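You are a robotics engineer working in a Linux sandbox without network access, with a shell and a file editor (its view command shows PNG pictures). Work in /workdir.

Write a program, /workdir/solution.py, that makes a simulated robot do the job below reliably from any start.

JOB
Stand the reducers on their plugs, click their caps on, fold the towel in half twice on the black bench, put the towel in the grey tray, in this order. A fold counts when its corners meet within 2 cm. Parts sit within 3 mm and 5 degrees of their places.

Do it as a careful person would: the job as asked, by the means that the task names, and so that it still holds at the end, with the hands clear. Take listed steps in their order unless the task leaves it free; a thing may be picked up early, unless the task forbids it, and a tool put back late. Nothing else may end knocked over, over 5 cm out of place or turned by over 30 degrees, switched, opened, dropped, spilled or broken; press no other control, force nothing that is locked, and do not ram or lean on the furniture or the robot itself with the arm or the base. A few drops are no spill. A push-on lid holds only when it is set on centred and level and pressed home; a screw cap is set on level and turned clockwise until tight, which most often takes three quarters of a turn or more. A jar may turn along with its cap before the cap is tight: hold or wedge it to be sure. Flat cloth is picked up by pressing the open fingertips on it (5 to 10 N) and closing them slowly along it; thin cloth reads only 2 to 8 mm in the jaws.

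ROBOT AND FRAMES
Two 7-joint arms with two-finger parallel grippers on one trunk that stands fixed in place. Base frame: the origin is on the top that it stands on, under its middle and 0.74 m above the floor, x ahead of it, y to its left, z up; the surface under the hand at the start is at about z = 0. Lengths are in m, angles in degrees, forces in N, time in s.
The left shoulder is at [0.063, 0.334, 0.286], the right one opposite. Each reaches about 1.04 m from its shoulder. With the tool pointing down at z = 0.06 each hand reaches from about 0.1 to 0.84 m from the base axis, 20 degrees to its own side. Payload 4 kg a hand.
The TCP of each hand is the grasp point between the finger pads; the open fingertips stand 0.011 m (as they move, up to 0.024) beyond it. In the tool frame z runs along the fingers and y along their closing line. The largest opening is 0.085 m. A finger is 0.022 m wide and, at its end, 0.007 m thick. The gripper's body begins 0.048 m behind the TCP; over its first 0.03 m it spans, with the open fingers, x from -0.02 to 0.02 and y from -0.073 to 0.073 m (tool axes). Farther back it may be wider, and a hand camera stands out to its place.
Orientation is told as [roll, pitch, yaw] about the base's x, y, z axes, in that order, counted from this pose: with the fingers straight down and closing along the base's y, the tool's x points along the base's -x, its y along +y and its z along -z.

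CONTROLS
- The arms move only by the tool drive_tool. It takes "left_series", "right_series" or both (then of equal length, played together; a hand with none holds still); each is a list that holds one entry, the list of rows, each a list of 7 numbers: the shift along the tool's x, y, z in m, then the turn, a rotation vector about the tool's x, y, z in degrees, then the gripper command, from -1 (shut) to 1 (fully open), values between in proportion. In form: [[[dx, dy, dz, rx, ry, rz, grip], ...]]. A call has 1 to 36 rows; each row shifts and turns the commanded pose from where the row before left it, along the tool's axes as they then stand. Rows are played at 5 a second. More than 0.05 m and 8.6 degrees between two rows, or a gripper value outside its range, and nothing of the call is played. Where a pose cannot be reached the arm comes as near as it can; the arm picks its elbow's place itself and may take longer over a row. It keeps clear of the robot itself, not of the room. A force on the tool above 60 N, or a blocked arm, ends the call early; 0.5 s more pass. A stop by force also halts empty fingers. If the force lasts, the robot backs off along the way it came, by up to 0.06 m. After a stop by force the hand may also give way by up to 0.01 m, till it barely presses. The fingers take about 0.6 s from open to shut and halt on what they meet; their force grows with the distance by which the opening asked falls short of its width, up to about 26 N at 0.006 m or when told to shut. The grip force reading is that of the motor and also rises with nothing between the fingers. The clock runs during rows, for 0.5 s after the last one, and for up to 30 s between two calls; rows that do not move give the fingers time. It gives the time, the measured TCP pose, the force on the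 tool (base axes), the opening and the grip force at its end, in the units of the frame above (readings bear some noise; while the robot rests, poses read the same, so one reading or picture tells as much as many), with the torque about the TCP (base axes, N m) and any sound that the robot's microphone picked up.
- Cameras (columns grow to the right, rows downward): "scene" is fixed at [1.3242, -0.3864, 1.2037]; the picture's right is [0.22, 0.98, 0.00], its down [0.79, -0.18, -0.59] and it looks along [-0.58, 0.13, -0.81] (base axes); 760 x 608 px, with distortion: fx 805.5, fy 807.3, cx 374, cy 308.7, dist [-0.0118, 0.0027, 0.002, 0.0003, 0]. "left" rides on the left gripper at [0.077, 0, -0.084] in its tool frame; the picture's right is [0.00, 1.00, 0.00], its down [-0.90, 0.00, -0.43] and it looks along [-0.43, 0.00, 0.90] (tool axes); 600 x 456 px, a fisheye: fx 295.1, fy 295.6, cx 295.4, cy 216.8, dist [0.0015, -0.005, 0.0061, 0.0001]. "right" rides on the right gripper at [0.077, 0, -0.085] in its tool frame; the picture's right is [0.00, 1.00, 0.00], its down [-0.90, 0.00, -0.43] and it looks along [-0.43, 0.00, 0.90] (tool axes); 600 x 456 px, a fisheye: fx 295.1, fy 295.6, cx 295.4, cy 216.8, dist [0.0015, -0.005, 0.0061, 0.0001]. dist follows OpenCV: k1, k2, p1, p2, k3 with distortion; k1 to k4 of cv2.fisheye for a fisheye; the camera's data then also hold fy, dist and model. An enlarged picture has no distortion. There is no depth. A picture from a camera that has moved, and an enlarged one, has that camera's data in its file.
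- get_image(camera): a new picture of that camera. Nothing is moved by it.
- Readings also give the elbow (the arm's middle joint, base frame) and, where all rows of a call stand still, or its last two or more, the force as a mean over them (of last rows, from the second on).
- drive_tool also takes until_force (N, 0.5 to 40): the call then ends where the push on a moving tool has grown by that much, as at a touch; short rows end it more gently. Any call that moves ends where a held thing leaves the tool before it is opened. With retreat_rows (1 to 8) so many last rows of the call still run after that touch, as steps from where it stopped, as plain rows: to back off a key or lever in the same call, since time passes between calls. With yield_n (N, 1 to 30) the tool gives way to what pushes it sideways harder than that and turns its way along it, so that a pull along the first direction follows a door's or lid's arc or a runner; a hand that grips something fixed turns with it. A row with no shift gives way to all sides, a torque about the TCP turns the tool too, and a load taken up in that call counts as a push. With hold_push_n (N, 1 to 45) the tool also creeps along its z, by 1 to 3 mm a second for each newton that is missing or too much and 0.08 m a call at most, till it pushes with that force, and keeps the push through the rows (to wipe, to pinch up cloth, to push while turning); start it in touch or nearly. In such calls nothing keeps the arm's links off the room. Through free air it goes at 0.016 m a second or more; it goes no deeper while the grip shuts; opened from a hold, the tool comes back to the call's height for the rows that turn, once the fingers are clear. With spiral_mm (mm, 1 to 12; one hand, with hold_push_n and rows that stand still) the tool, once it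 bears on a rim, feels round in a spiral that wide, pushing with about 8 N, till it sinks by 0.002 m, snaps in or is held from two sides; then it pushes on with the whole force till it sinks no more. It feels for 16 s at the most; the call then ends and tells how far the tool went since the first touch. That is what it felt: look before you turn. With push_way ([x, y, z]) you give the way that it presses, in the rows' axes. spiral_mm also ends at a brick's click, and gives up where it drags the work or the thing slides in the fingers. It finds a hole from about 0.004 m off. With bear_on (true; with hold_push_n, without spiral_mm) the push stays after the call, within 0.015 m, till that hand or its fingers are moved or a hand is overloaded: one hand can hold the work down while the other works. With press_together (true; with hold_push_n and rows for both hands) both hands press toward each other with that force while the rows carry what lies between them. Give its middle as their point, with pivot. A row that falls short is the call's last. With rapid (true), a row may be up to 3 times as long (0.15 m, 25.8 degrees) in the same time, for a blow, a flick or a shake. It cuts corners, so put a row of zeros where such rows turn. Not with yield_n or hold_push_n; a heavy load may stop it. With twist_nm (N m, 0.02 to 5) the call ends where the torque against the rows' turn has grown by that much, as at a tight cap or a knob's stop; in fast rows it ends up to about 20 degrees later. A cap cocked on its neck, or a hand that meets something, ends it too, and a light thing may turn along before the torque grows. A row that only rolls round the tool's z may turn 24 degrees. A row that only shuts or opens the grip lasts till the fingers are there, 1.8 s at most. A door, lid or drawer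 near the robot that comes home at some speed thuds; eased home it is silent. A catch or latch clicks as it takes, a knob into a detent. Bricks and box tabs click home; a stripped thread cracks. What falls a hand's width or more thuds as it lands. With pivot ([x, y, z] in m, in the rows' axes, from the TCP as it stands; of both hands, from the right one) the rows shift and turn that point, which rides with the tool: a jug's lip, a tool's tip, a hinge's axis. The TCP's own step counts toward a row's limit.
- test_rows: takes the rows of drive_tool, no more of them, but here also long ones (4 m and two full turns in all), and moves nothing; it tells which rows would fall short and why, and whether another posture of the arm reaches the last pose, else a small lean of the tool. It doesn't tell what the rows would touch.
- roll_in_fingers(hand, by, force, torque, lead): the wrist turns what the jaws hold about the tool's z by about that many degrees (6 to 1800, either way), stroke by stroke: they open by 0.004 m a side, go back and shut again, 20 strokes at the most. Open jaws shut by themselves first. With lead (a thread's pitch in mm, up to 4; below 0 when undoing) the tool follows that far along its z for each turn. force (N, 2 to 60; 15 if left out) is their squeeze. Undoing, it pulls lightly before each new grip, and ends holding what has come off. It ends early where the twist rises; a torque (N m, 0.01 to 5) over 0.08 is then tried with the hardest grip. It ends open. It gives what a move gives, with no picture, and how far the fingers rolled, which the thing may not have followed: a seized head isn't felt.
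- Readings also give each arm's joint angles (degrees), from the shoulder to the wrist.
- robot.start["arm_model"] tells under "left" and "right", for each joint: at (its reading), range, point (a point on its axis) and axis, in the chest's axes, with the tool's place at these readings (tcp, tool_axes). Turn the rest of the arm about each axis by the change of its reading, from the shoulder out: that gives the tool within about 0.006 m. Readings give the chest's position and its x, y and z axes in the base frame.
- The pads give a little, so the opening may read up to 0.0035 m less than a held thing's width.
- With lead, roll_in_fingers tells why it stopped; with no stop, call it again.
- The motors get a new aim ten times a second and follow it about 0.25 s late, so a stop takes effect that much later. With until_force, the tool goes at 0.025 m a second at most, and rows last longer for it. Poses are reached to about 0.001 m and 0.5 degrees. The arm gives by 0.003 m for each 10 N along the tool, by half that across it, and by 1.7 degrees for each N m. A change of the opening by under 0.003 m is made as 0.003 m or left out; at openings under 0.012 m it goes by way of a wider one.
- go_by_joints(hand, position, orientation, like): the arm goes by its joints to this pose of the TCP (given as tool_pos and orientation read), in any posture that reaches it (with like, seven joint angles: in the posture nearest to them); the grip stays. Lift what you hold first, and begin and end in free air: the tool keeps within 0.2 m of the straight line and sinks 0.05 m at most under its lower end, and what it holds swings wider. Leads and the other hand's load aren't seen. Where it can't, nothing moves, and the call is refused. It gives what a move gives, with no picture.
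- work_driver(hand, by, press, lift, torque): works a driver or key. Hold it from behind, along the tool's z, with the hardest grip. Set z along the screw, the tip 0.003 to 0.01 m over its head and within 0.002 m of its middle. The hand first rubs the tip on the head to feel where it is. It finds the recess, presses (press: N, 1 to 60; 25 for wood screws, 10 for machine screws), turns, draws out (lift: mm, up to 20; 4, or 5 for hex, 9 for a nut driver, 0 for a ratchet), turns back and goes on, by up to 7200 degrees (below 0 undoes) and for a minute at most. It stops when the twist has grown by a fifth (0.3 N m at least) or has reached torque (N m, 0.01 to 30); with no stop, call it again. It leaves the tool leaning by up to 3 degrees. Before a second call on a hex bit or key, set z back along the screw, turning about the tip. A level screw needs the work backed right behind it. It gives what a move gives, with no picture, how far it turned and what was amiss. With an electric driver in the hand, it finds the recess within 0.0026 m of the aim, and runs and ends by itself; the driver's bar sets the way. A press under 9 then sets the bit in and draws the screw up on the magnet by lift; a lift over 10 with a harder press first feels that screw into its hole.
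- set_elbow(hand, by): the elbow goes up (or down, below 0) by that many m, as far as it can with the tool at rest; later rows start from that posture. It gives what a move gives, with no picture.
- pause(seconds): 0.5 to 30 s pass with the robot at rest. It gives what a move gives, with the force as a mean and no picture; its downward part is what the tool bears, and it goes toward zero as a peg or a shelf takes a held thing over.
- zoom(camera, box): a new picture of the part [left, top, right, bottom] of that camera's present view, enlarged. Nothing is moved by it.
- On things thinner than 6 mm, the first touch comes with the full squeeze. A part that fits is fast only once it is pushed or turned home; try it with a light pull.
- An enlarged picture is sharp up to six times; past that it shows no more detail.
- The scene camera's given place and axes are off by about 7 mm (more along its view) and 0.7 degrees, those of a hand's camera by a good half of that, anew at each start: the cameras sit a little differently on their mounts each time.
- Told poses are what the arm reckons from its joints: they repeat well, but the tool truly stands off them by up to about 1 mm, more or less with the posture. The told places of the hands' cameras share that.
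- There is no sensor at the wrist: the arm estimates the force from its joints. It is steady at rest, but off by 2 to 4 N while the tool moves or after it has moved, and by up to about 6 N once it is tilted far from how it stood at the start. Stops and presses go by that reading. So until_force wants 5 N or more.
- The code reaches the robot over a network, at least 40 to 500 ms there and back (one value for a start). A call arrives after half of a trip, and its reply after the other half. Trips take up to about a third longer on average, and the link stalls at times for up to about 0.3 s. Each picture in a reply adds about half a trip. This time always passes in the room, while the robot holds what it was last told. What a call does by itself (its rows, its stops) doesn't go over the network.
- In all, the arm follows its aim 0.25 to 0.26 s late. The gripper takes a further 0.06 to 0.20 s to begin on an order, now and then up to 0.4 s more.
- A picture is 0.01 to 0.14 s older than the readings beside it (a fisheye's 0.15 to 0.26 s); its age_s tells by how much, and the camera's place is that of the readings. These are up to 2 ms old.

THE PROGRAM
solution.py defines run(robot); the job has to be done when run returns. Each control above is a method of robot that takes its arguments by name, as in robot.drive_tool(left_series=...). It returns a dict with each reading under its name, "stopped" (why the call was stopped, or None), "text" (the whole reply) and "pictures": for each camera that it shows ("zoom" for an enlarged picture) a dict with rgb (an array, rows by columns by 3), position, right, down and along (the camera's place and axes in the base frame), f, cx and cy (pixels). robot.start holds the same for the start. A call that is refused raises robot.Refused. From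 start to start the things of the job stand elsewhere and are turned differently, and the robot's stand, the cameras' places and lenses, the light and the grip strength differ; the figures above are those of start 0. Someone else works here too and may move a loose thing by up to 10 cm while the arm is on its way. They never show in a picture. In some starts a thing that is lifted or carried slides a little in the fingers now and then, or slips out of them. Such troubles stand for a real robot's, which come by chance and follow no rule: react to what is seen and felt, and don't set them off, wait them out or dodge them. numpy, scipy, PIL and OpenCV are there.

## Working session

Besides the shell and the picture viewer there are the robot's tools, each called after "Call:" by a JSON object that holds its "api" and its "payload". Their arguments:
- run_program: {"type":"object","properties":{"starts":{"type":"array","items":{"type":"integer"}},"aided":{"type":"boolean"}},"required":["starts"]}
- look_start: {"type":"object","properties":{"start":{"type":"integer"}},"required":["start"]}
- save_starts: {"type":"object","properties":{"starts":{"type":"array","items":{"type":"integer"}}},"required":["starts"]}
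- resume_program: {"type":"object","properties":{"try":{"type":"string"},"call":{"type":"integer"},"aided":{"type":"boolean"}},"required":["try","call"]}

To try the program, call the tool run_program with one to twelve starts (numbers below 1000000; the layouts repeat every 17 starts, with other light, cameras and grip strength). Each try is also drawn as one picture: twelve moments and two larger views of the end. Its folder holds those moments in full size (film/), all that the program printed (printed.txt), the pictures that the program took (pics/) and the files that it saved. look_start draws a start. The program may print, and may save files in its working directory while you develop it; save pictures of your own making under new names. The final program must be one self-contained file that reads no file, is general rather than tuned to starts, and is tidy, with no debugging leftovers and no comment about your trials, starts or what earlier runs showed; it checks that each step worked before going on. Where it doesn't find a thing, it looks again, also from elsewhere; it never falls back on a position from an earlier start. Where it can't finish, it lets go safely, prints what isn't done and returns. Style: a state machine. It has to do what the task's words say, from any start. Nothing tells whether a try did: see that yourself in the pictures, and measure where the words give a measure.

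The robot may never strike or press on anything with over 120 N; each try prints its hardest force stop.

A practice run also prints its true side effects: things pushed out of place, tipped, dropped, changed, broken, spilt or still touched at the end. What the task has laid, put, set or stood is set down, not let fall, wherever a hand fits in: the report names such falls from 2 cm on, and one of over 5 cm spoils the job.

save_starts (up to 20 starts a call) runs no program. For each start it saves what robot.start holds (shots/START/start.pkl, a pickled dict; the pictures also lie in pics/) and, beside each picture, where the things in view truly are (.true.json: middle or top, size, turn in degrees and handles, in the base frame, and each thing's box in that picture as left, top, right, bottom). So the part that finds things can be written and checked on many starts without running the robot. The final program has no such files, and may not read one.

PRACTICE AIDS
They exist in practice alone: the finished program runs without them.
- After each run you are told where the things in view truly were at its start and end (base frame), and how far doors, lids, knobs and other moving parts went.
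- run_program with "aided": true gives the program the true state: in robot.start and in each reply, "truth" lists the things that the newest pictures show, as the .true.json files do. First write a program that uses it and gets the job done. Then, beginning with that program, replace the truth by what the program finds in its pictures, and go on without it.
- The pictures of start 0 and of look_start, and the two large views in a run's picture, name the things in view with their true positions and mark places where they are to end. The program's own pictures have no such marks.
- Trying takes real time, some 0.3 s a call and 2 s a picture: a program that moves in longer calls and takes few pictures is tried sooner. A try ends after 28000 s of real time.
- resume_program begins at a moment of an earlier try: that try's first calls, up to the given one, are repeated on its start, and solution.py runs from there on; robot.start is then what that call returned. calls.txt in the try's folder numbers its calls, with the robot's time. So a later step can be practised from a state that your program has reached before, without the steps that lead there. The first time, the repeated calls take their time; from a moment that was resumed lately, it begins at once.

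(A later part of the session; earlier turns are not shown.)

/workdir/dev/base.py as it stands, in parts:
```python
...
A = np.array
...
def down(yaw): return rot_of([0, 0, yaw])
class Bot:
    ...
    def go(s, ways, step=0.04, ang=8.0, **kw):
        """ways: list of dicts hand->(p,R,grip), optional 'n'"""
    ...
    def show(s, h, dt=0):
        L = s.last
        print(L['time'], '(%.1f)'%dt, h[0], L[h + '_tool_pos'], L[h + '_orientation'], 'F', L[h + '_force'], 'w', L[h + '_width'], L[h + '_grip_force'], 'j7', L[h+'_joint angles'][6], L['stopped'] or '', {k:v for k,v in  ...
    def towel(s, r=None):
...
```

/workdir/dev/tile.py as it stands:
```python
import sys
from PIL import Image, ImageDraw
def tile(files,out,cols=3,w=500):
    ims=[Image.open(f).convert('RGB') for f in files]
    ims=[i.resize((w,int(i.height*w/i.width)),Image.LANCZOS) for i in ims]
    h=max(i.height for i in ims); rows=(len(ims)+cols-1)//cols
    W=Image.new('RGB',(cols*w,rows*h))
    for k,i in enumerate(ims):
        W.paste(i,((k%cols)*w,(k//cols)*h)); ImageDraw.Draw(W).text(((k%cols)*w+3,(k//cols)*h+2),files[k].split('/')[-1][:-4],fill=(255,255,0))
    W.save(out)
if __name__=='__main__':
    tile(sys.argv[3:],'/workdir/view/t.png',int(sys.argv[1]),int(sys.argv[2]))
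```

```bash
cd /workdir; python3 dev/tile.py 4 450 runs/004_start1/pics/0[0-2][1-9]_*.png runs/004_start1/pics/0[12]0_*.png 2>&1 || (python3 dev/tile.py 4 450 $(ls runs/004_start1/pics/*.png | grep -v 000_))
```

```text
Traceback (most recent call last):
  File "/workdir/dev/tile.py", line 12, in <module>
    tile(sys.argv[3:],'/workdir/view/t.png',int(sys.argv[1]),int(sys.argv[2]))
    ~~~~^^^^^^^^^^^^^^^^^^^^^^^^^^^^^^^^^^^^^^^^^^^^^^^^^^^^^^^^^^^^^^^^^^^^^^
  File "/workdir/dev/tile.py", line 4, in tile
    ims=[Image.open(f).convert('RGB') for f in files]
         ~~~~~~~~~~^^^
FileNotFoundError: [Errno 2] No such file or directory: 'runs/004_start1/pics/0[12]0_*.png'
```

View /workdir/view/t.png

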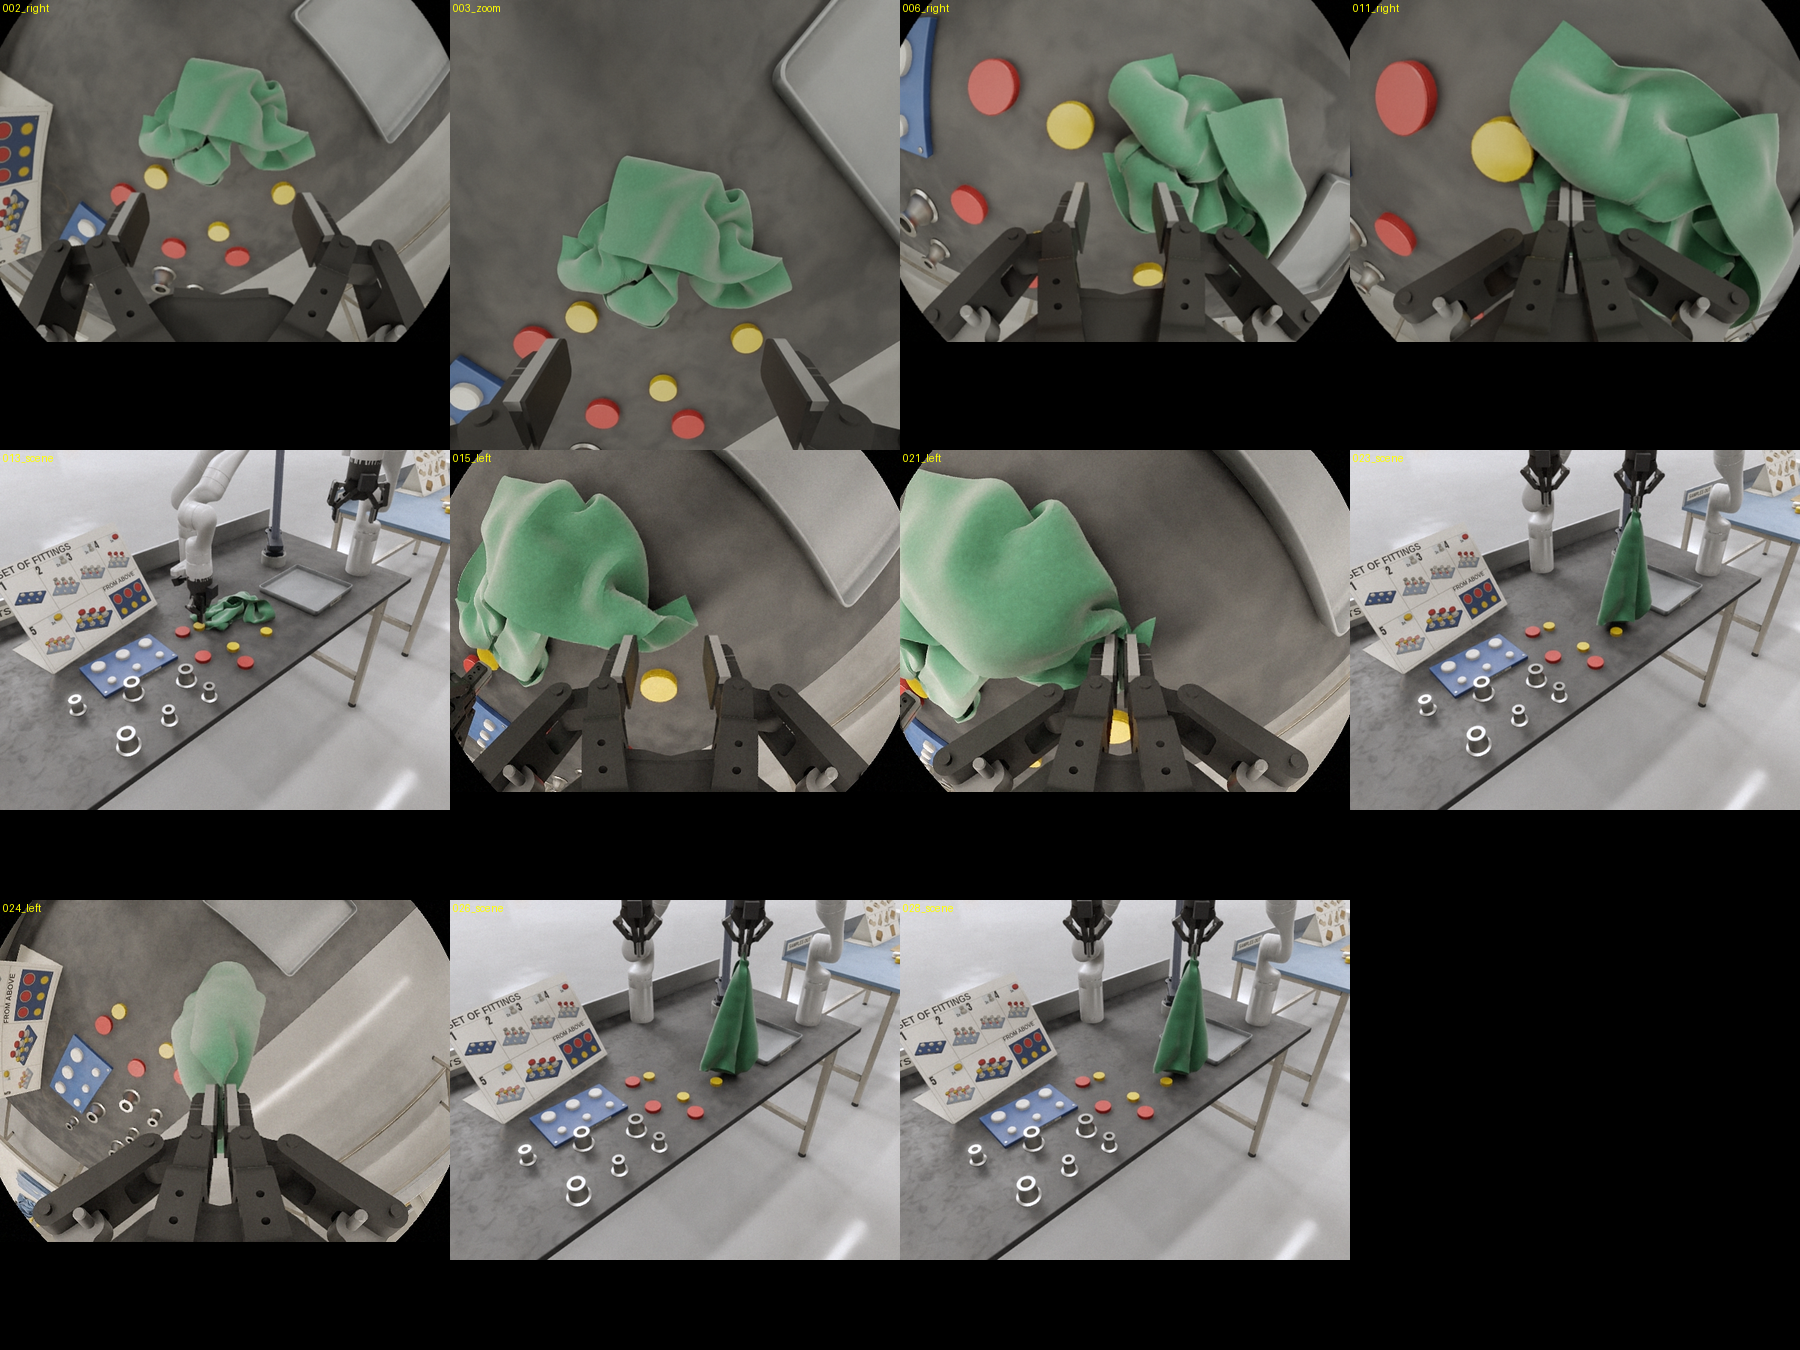

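```bash
cd /workdir; cat > dev/cam0.py <<'EOF'
import numpy as np, cv2, pickle, json
from PIL import Image
class View:
    def __init__(s, pic):
        s.rgb = pic['rgb']; s.pos = np.array(pic['position'], float)
        M = np.array([pic['right'], pic['down'], pic['along']], float)
        u, _, vt = np.linalg.svd(M); s.axes = u @ vt
        s.f = np.array([pic['f'], pic.get('fy', pic['f'])]); s.c = np.array([pic['cx'], pic['cy']])
        s.fish = pic.get('model') == 'fisheye'; s.dist = np.array(pic.get('dist', np.zeros(5)), float)
    def project(s, P):
        q = (np.asarray(P, float) - s.pos) @ s.axes.T; x, y, z = q[..., 0], q[..., 1], q[..., 2]; k = s.dist
        if s.fish:
            r = np.hypot(x, y) + 1e-12; t = np.arctan2(r, z); t2 = t * t
            g = t * (1 + t2 * (k[0] + t2 * (k[1] + t2 * (k[2] + t2 * k[3])))) / r
            return np.stack([x * g, y * g], -1) * s.f + s.c
        z = np.maximum(z, 1e-3); x = x / z; y = y / z; r2 = np.minimum(x * x + y * y, 4); g = 1 + r2 * (k[0] + r2 * (k[1] + r2 * k[4]))
        return np.stack([x * g + 2 * k[2] * x * y + k[3] * (r2 + 2 * x * x), y * g + k[2] * (r2 + 2 * y * y) + 2 * k[3] * x * y], -1) * s.f + s.c
def load(path):
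    d = json.load(open(path[:-4] + '.json')); d['rgb'] = np.array(Image.open(path).convert('RGB')); return d
def top(v, x0, x1, y0, y1, res, z=0):
    X, Y = np.meshgrid(np.arange(x0, x1, res), np.arange(y0, y1, res), indexing='ij')
    uv = v.project(np.stack([X, Y, X * 0 + z], -1)).astype(np.float32)
    return cv2.remap(v.rgb, uv[..., 0], uv[..., 1], cv2.INTER_LINEAR)
EOF
python3 - <<'EOF'
import sys; sys.path.insert(0,'dev')
from cam0 import *
ims=[]
for n in range(17):
    s=pickle.load(open(f'shots/{n}/start.pkl','rb')); t=json.load(open(f'shots/{n}/pics/000_scene.true.json'))['things']+json.load(open(f'shots/{n}/pics/000_right.true.json'))['things']
    res=0.003; im=top(View(s['pictures']['scene']),-0.1,0.98,-0.95,0.4,res).copy()
    px=lambda p:(int((p[1]+0.95)/res),int((p[0]+0.1)/res))
    for x in t:
        if x['name'] in('black bench','towel tray','fittings leaflet'):
            c=np.array(x.get('top',x.get('centre'))[:2]); a=np.radians(x['yaw']); u=np.array([np.cos(a),np.sin(a)])*x['size'][0]/2; w=np.array([-np.sin(a),np.cos(a)])*x['size'][1]/2
            cv2.polylines(im,[np.array([px(c+u+w),px(c+u-w),px(c-u-w),px(c-u+w)])],True,(255,255,0))
    for p in ((0.06,0.33),(0.06,-0.33)):
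        cv2.circle(im,px(p),15,(255,0,0)); cv2.circle(im,px(p),int(0.72/res),(255,0,255))
    cv2.circle(im,px((0,0)),15,(255,0,0))
    cv2.line(im,(10,20),(110,20),(0,255,255),2); cv2.putText(im,str(n),(10,45),0,0.7,(0,255,255),2)
    ims.append(im)
ims+= [ims[0]*0]*3
Image.fromarray(np.vstack([np.hstack(ims[i*4:i*4+4]) for i in range(5)])).save('view/t.png')
EOF
```

```text
(no output)
```

View /workdir/view/t.png

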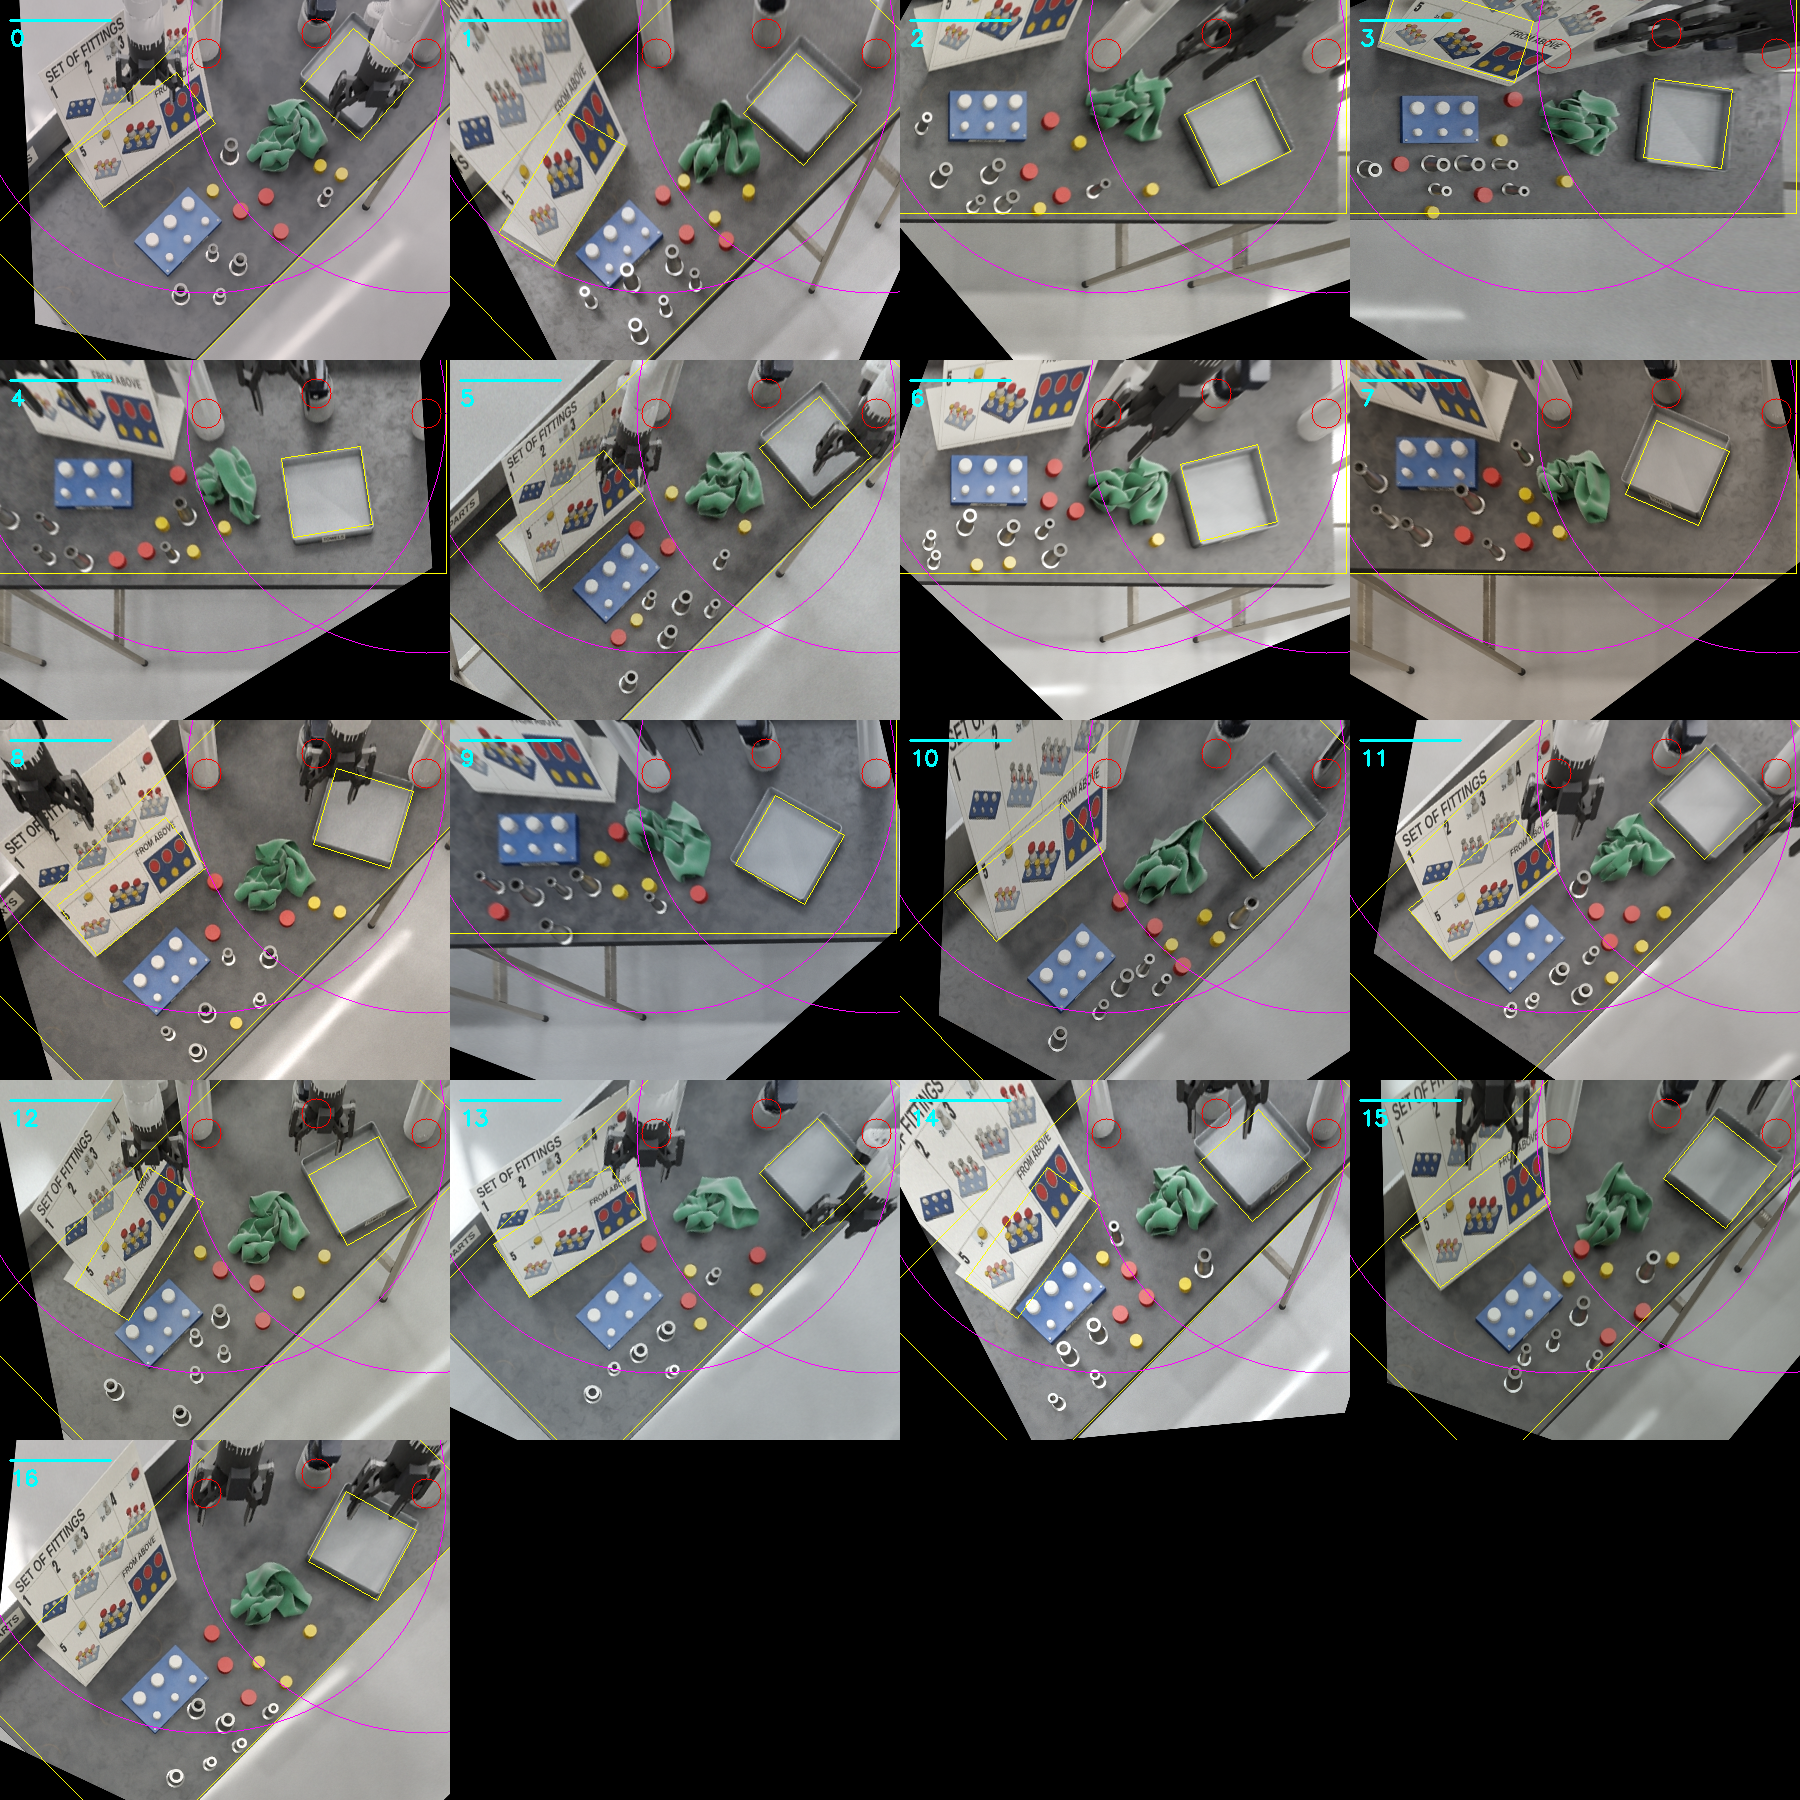

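```bash
cd /workdir; python3 - <<'EOF'
import sys; sys.path.insert(0,'dev')
from cam0 import *
for n in range(17):
    s=pickle.load(open(f'shots/{n}/start.pkl','rb'))
    v=View(s['pictures']['scene']); res=0.002
    im=top(v,0.1,0.98,-0.95,0.2,res,0.012).astype(np.float32)+8
    ch=im/im.sum(2,keepdims=True)
    m=((ch[...,2]-ch[...,0])>0.15).astype(np.uint8)
    cs,_=cv2.findContours(m,cv2.RETR_EXTERNAL,cv2.CHAIN_APPROX_NONE)
    out=[]
    for c in cs:
        if cv2.contourArea(c)*res*res>0.004:
            (cx,cy),(w,h),a=cv2.minAreaRect(c); mm=np.zeros_like(m); cv2.drawContours(mm,[c],0,1,-1); k=(mm&m)>0
            out.append((round(0.1+cy*res,3),round(-0.95+cx*res,3),round(w*res,3),round(h*res,3),round(a),np.median(im[k],0)-8))
    print(n,out)
EOF
cat dev/base.py > solution.py; cat >> solution.py <<'EOF'
def lean(yaw, l): return down(yaw) @ Rot.from_euler('y', l, degrees=True).as_matrix()
def run(robot):
    b = Bot(robot)
    P = A([0.625,-0.445])
    b.go([{'right': ([0.55,-0.35,0.3], down(85))}, {'right': ([*P,0.25], down(170))}, {'n':2}])
    print(b.last['text'])
    b.last = robot.set_elbow(hand='right', by=0.2); b.show('right'); print(b.last['text'])
    robot.get_image(camera='right')
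    for yaw in (170, 260, 170, 80):
        b.go([{'right': ([*P,0.10], down(yaw))}, {'n':2}]); print(b.last['right_joint angles'], b.last['right_elbow'])
        robot.get_image(camera='right'); robot.zoom(camera='right', box=[150,60,450,360])
    robot.zoom(camera='scene', box=[100,150,350,450])
    b.go([{'right': ([0.68,-0.35,0.12], lean(180,0))}, {'n':2}])
    robot.get_image(camera='right'); robot.zoom(camera='right', box=[150,60,450,360])
    b.go([{'right': ([0.8,-0.38,0.09], lean(180,30))}, {'n':2}]); print(b.last['right_joint angles'], b.last['right_elbow'])
    robot.get_image(camera='right'); robot.zoom(camera='right', box=[150,60,450,360])
    b.go([{'right': ([0.56,-0.30,0.12], lean(180,0))}, {'n':2}])
    robot.get_image(camera='right'); robot.zoom(camera='right', box=[150,60,450,360])
    for g in (1, 0.3, -0.2, -1):
        b.go([{'right': ([0.56,-0.31,0.04], None, g)}, {'n':3}])
        b.go([{'right': ([0.56,-0.31,0.0],)}], step=0.002, until_force=8)
        b.go([{'right': (), 'n':3}])
        b.go([{'right': (), 'n':3}], hold_push_n=7)
        b.go([{'right': (), 'n':3}])
        b.go([{'right': (), 'n':3}], hold_push_n=20)
        b.go([{'right': (), 'n':3}])
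        robot.get_image(camera='right')
    b.go([{'right': ([0.56,-0.31,0.1],)}, {'n':3}])
EOF
```

```text
0 []
1 []
2 []
3 [(0.259, -0.696, 0.138, 0.228, 90, array([ 84., 106., 144.], dtype=float32))]
4 [(0.284, -0.657, 0.144, 0.23, 90, array([ 81., 107., 152.], dtype=float32))]
5 [(0.565, -0.455, 0.143, 0.232, 45, array([ 75.,  94., 133.], dtype=float32))]
6 []
7 [(0.225, -0.674, 0.235, 0.149, 1, array([ 71.,  91., 126.], dtype=float32))]
8 []
9 [(0.27, -0.668, 0.154, 0.24, 89, array([ 72., 103., 151.], dtype=float32))]
10 [(0.663, -0.447, 0.141, 0.212, 45, array([ 93., 117., 156.], dtype=float32)), (0.27, -0.409, 0.094, 0.182, 15, array([51., 62., 87.], dtype=float32))]
11 [(0.594, -0.441, 0.141, 0.231, 45, array([ 95., 118., 162.], dtype=float32))]
12 []
13 [(0.583, -0.444, 0.14, 0.232, 44, array([107. , 134.5, 177. ], dtype=float32))]
14 [(0.566, -0.462, 0.153, 0.232, 45, array([100., 132., 187.], dtype=float32)), (0.239, -0.478, 0.127, 0.164, 36, array([ 66.,  80., 112.], dtype=float32))]
15 [(0.597, -0.447, 0.143, 0.231, 44, array([ 88., 112., 148.], dtype=float32))]
16 []
```

Call:
{"api": "run_program", "payload": {"starts": [1]}}

```text
start 1: the program ran to its end; ended at 71 s after 58 calls; force stops 0; side effects: none; picture: runs/005_start1/film.png
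truly, at the start (base frame, m): large reducer middle [0.919, -0.383, 0.023], turned 167.0 degrees; large reducer middle [0.763, -0.408, 0.023], turned -86.0 degrees; large reducer middle [0.711, -0.279, 0.023], turned 152.0 degrees; small reducer middle [0.845, -0.304, 0.02], turned -171.0 degrees; small reducer middle [0.821, -0.53, 0.02], turned 50.0 degrees; small reducer middle [0.766, -0.215, 0.02], turned -1.0 degrees; red dust cap middle [0.618, -0.243, 0.006], turned 142.0 degrees; red dust cap middle [0.638, -0.123, 0.006], turned -48.0 degrees; red dust cap middle [0.502, -0.314, 0.006], turned -46.0 degrees; yellow dust cap middle [0.463, -0.251, 0.006], turned -55.0 degrees; yellow dust cap middle [0.492, -0.057, 0.006], turned 88.0 degrees; yellow dust cap middle [0.571, -0.158, 0.006], turned 57.0 degrees; towel middle [0.381, -0.154, 0.027], its own corners [[0.456, -0.217, 0.001], [0.369, -0.261, 0.001], [0.374, -0.218, 0.033], [0.412, -0.032, 0.001]], 22% lying open; black bench top [0.376, -0.26, 0.0], turned 135.0 degrees; towel tray top [0.229, 0.1, 0.004], turned 139.0 degrees; fittings leaflet middle [0.471, -0.613, 0.133], turned 149.0 degrees
truly, at the end (base frame, m): large reducer middle [0.919, -0.383, 0.023], turned 167.0 degrees; large reducer middle [0.763, -0.408, 0.023], turned -86.0 degrees; large reducer middle [0.711, -0.279, 0.023], turned 152.0 degrees; small reducer middle [0.845, -0.304, 0.02], turned -171.0 degrees; small reducer middle [0.821, -0.53, 0.02], turned 50.0 degrees; small reducer middle [0.766, -0.215, 0.02], turned -1.0 degrees; red dust cap middle [0.618, -0.243, 0.006], turned 142.0 degrees; red dust cap middle [0.638, -0.123, 0.006], turned -48.0 degrees; red dust cap middle [0.502, -0.314, 0.006], turned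 -46.0 degrees; yellow dust cap middle [0.463, -0.251, 0.006], turned -55.0 degrees; yellow dust cap middle [0.492, -0.057, 0.006], turned 88.0 degrees; yellow dust cap middle [0.571, -0.158, 0.006], turned 57.0 degrees; towel middle [0.381, -0.154, 0.027], its own corners [[0.456, -0.217, 0.001], [0.369, -0.261, 0.001], [0.374, -0.218, 0.033], [0.412, -0.032, 0.001]], 22% lying open; black bench top [0.376, -0.26, 0.0], turned 135.0 degrees; towel tray top [0.229, 0.1, 0.004], turned 139.0 degrees; fittings leaflet middle [0.471, -0.613, 0.133], turned 149.0 degrees
e on the tool changed by as much as was asked; the commanded pose now lies on the row's line, as far along as the tool got 
45.1 (0.5) r [0.56, -0.3102, 0.02] [0.0, 0.4, 180.0] F [0.3, 0.4, 2.1] w 0.0553 0.3 j7 9.2  
46.3 (0.6) r [0.5601, -0.3102, 0.0199] [0.0, 0.4, 180.0] F [-1.4, 0.4, 7.5] w 0.0553 0.0 j7 9.1  
47.5 (0.9) r [0.5601, -0.3102, 0.0199] [0.0, 0.4, 180.0] F [-1.3, 0.3, 7.6] w 0.0553 0.4 j7 9.1  
49.1 (0.8) r [0.5614, -0.3107, 0.0194] [0.1, 0.3, 180.0] F [-6.3, 1.1, 25.4] w 0.0565 14.4 j7 9.0  
50.3 (0.6) r [0.5615, -0.3104, 0.0199] [0.0, 0.2, 180.0] F [-6.6, 1.5, 20.0] w 0.0545 4.9 j7 9.1  
51.2 (0.5) r [0.5581, -0.3098, 0.0297] [0.0, 0.4, 180.0] F [0.3, 0.7, 0.1] w 0.0345 0.1 j7 8.8 stopped in row 3 (right hand): the held thing left the tool; the commanded pose is now the measured one 
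53.1 (0.8) r [0.5589, -0.3099, 0.0232] [0.0, 0.4, 180.0] F [-0.2, 1.8, 2.5] w 0.0345 0.2 j7 8.9 stopped in row 6 (right hand): the force on the tool changed by as much as was asked; the commanded pose now lies on the row's line, as far along as the tool got 
54.3 (0.8) r [0.5589, -0.3098, 0.0232] [0.0, 0.4, 180.0] F [-0.2, 1.9, 2.0] w 0.0345 0.1 j7 8.9  
55.5 (0.6) r [0.559, -0.3098, 0.0232] [0.0, 0.3, 180.0] F [-2.0, 1.7, 7.7] w 0.0345 0.2 j7 8.9  
56.6 (0.5) r [0.559, -0.3098, 0.0232] [0.0, 0.3, 180.0] F [-2.0, 1.8, 7.8] w 0.0345 0.8 j7 8.9  
58.4 (0.9) r [0.5597, -0.3096, 0.0233] [0.0, 0.5, 180.0] F [-3.8, 0.9, 18.7] w 0.0305 2.1 j7 8.9  
59.6 (0.9) r [0.5597, -0.3096, 0.0232] [0.0, 0.5, 180.0] F [-3.7, 1.0, 18.9] w 0.0305 2.3 j7 8.9  
61.1 (0.7) r [0.5587, -0.3099, 0.0305] [0.0, 0.6, 180.0] F [-0.8, -0.1, 0.7] w 0.0 23.2 j7 8.7  
63.1 (1.0) r [0.5595, -0.3099, 0.0239] [0.0, 0.6, 180.0] F [-0.6, -0.2, 2.1] w 0.0 24.0 j7 8.8 stopped in row 7 (right hand): the force on the tool changed by as much as was asked; the commanded pose now lies on the row's line, as far along as the tool got 
64.3 (0.6) r [0.5595, -0.3099, 0.0239] [0.0, 0.6, 180.0] F [-0.7, -0.2, 1.7] w 0.0 23.2 j7 8.8  
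65.5 (1.0) r [0.5595, -0.3099, 0.0239] [0.0, 0.5, 180.0] F [-2.6, -0.3, 7.3] w 0.0 23.5 j7 8.8  
66.6 (0.6) r [0.5596, -0.3099, 0.0239] [0.0, 0.5, 180.0] F [-2.6, -0.2, 7.4] w 0.0 22.8 j7 8.8  
67.8 (0.7) r [0.5596, -0.3099, 0.0238] [0.0, 0.3, 180.0] F [-7.1, -0.5, 20.8] w 0.0 23.4 j7 8.7  
69.0 (0.6) r [0.5597, -0.3099, 0.0238] [0.0, 0.3, 180.0] F [-7.2, -0.5, 21.0] w 0.0 22.8 j7 8.7  
70.7 (0.8) r [0.5596, -0.3107, 0.0897] [0.0, 0.3, 180.0] F [-1.7, 0.3, -0.2] w 0.0 24.1 j7 7.1
```

```bash
cd /workdir; grep -v -E '^(left|chest|time|right_)' runs/005_start1/printed.txt | cut -c1-170 | head -42; grep -E 'right_(joint|elbow)' runs/005_start1/printed.txt; python3 dev/tile.py 4 450 $(ls runs/005_start1/pics/*.png | grep -v 000_ | head -16)
```

```text
5.4 (2.4) r [0.6247, -0.4448, 0.2506] [0.0, -0.3, 170.0] F [-1.0, 1.6, 1.7] w 0.0853 0.0 j7 12.6  
right joints allow a turn about the tool's z of: [210.0, -180.0]
6.6 (0.0) r [0.6246, -0.4446, 0.2508] [0.0, -0.2, 169.9] F [-1.0, 1.3, 0.4] w 0.0853 0.0 j7 8.3  
right hand out of reach, approached as far as the arm can: row 1
8.5 (0.8) r [0.6257, -0.4458, 0.0999] [-0.1, 0.1, 170.0] F [-2.0, -0.5, 0.7] w 0.0853 0.0 j7 10.4  
[-4.2, 47.3, 14.4, 74.6, -12.4, 59.5, 10.4] [0.3689, -0.358, 0.5702]
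12.2 (1.5) r [0.6247, -0.4446, 0.1004] [0.4, 0.0, -99.9] F [0.1, 0.2, -0.5] w 0.0853 0.1 j7 87.0  
[-15.6, 47.1, -7.7, 74.6, 6.6, 58.3, 87.0] [0.3549, -0.418, 0.573]
15.8 (1.5) r [0.6249, -0.4449, 0.1] [-0.1, -0.5, 170.1] F [-1.2, 2.0, -0.1] w 0.0853 0.1 j7 10.3  
[-4.3, 47.6, 14.2, 73.9, -12.2, 60.4, 10.3] [0.3699, -0.3592, 0.568]
19.5 (1.5) r [0.6249, -0.4446, 0.0998] [-0.2, -0.1, 79.9] F [0.6, 1.8, 0.8] w 0.0853 0.1 j7 -66.9  
[7.1, 50.5, 36.8, 75.5, -31.1, 63.8, -66.9] [0.3849, -0.296, 0.5512]
23.4 (1.6) r [0.6797, -0.3499, 0.1196] [0.3, 0.0, -180.0] F [-1.4, 0.5, -0.2] w 0.0853 0.0 j7 8.8  
25.5 (0.8) r [0.8002, -0.3803, 0.0896] [-0.2, 29.7, 180.0] F [-1.9, 3.0, 1.1] w 0.0853 0.0 j7 18.7  
[-1.8, 52.5, 6.6, 73.4, -18.0, 25.6, 18.7] [0.394, -0.3459, 0.5411]
28.1 (1.1) r [0.5606, -0.2987, 0.1187] [0.3, 0.4, 179.9] F [0.7, 0.9, 0.4] w 0.0853 0.0 j7 5.7  
30.0 (0.7) r [0.559, -0.3099, 0.0399] [0.3, 0.5, 179.9] F [1.8, -0.9, 0.3] w 0.0853 0.0 j7 8.6  
34.2 (1.8) r [0.5593, -0.3097, 0.0107] [0.0, 0.4, -180.0] F [1.1, -0.5, 1.0] w 0.0853 0.5 j7 9.5 stopped in row 18 (right hand): the force on the tool changed by as much 
35.3 (0.9) r [0.5593, -0.3098, 0.0108] [0.1, 0.5, 180.0] F [1.2, -0.1, 0.7] w 0.0853 0.1 j7 9.5  
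36.5 (0.6) r [0.5593, -0.3098, 0.0106] [0.0, 0.4, 180.0] F [-1.3, -0.4, 8.0] w 0.0855 0.4 j7 9.5  
37.7 (0.6) r [0.5593, -0.3098, 0.0106] [0.0, 0.4, 180.0] F [-1.3, -0.4, 8.1] w 0.0855 0.7 j7 9.5  
39.0 (0.7) r [0.5594, -0.3099, 0.0105] [0.0, 0.3, 180.0] F [-5.4, 0.4, 19.5] w 0.0855 0.4 j7 9.5  
40.2 (0.6) r [0.5594, -0.3099, 0.0105] [0.0, 0.3, 180.0] F [-5.3, 0.5, 19.6] w 0.0855 0.6 j7 9.5  
41.7 (0.6) r [0.5599, -0.3105, 0.0294] [0.0, 0.5, 180.0] F [-1.1, 1.0, -0.6] w 0.0553 0.0 j7 9.0  
43.9 (1.0) r [0.5598, -0.3102, 0.02] [0.0, 0.3, 180.0] F [0.0, 0.4, 2.8] w 0.0553 0.0 j7 9.2 stopped in row 8 (right hand): the force on the tool changed by as much as wa
45.1 (0.5) r [0.56, -0.3102, 0.02] [0.0, 0.4, 180.0] F [0.3, 0.4, 2.1] w 0.0553 0.3 j7 9.2  
46.3 (0.6) r [0.5601, -0.3102, 0.0199] [0.0, 0.4, 180.0] F [-1.4, 0.4, 7.5] w 0.0553 0.0 j7 9.1  
47.5 (0.9) r [0.5601, -0.3102, 0.0199] [0.0, 0.4, 180.0] F [-1.3, 0.3, 7.6] w 0.0553 0.4 j7 9.1  
49.1 (0.8) r [0.5614, -0.3107, 0.0194] [0.1, 0.3, 180.0] F [-6.3, 1.1, 25.4] w 0.0565 14.4 j7 9.0  
50.3 (0.6) r [0.5615, -0.3104, 0.0199] [0.0, 0.2, 180.0] F [-6.6, 1.5, 20.0] w 0.0545 4.9 j7 9.1  
51.2 (0.5) r [0.5581, -0.3098, 0.0297] [0.0, 0.4, 180.0] F [0.3, 0.7, 0.1] w 0.0345 0.1 j7 8.8 stopped in row 3 (right hand): the held thing left the tool; the commanded 
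53.1 (0.8) r [0.5589, -0.3099, 0.0232] [0.0, 0.4, 180.0] F [-0.2, 1.8, 2.5] w 0.0345 0.2 j7 8.9 stopped in row 6 (right hand): the force on the tool changed by as much as
54.3 (0.8) r [0.5589, -0.3098, 0.0232] [0.0, 0.4, 180.0] F [-0.2, 1.9, 2.0] w 0.0345 0.1 j7 8.9  
55.5 (0.6) r [0.559, -0.3098, 0.0232] [0.0, 0.3, 180.0] F [-2.0, 1.7, 7.7] w 0.0345 0.2 j7 8.9  
56.6 (0.5) r [0.559, -0.3098, 0.0232] [0.0, 0.3, 180.0] F [-2.0, 1.8, 7.8] w 0.0345 0.8 j7 8.9  
58.4 (0.9) r [0.5597, -0.3096, 0.0233] [0.0, 0.5, 180.0] F [-3.8, 0.9, 18.7] w 0.0305 2.1 j7 8.9  
59.6 (0.9) r [0.5597, -0.3096, 0.0232] [0.0, 0.5, 180.0] F [-3.7, 1.0, 18.9] w 0.0305 2.3 j7 8.9  
61.1 (0.7) r [0.5587, -0.3099, 0.0305] [0.0, 0.6, 180.0] F [-0.8, -0.1, 0.7] w 0.0 23.2 j7 8.7  
63.1 (1.0) r [0.5595, -0.3099, 0.0239] [0.0, 0.6, 180.0] F [-0.6, -0.2, 2.1] w 0.0 24.0 j7 8.8 stopped in row 7 (right hand): the force on the tool changed by as much as 
64.3 (0.6) r [0.5595, -0.3099, 0.0239] [0.0, 0.6, 180.0] F [-0.7, -0.2, 1.7] w 0.0 23.2 j7 8.8  
65.5 (1.0) r [0.5595, -0.3099, 0.0239] [0.0, 0.5, 180.0] F [-2.6, -0.3, 7.3] w 0.0 23.5 j7 8.8  
66.6 (0.6) r [0.5596, -0.3099, 0.0239] [0.0, 0.5, 180.0] F [-2.6, -0.2, 7.4] w 0.0 22.8 j7 8.8  
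right_joint angles: [1.0, 40.6, 27.2, 60.5, -17.5, 82.8, 12.6]
right_elbow: [0.336, -0.3312, 0.603]
right_joint angles: [-3.8, 39.6, 16.6, 60.4, -10.6, 81.6, 8.3]
right_elbow: [0.3291, -0.3539, 0.609]
```

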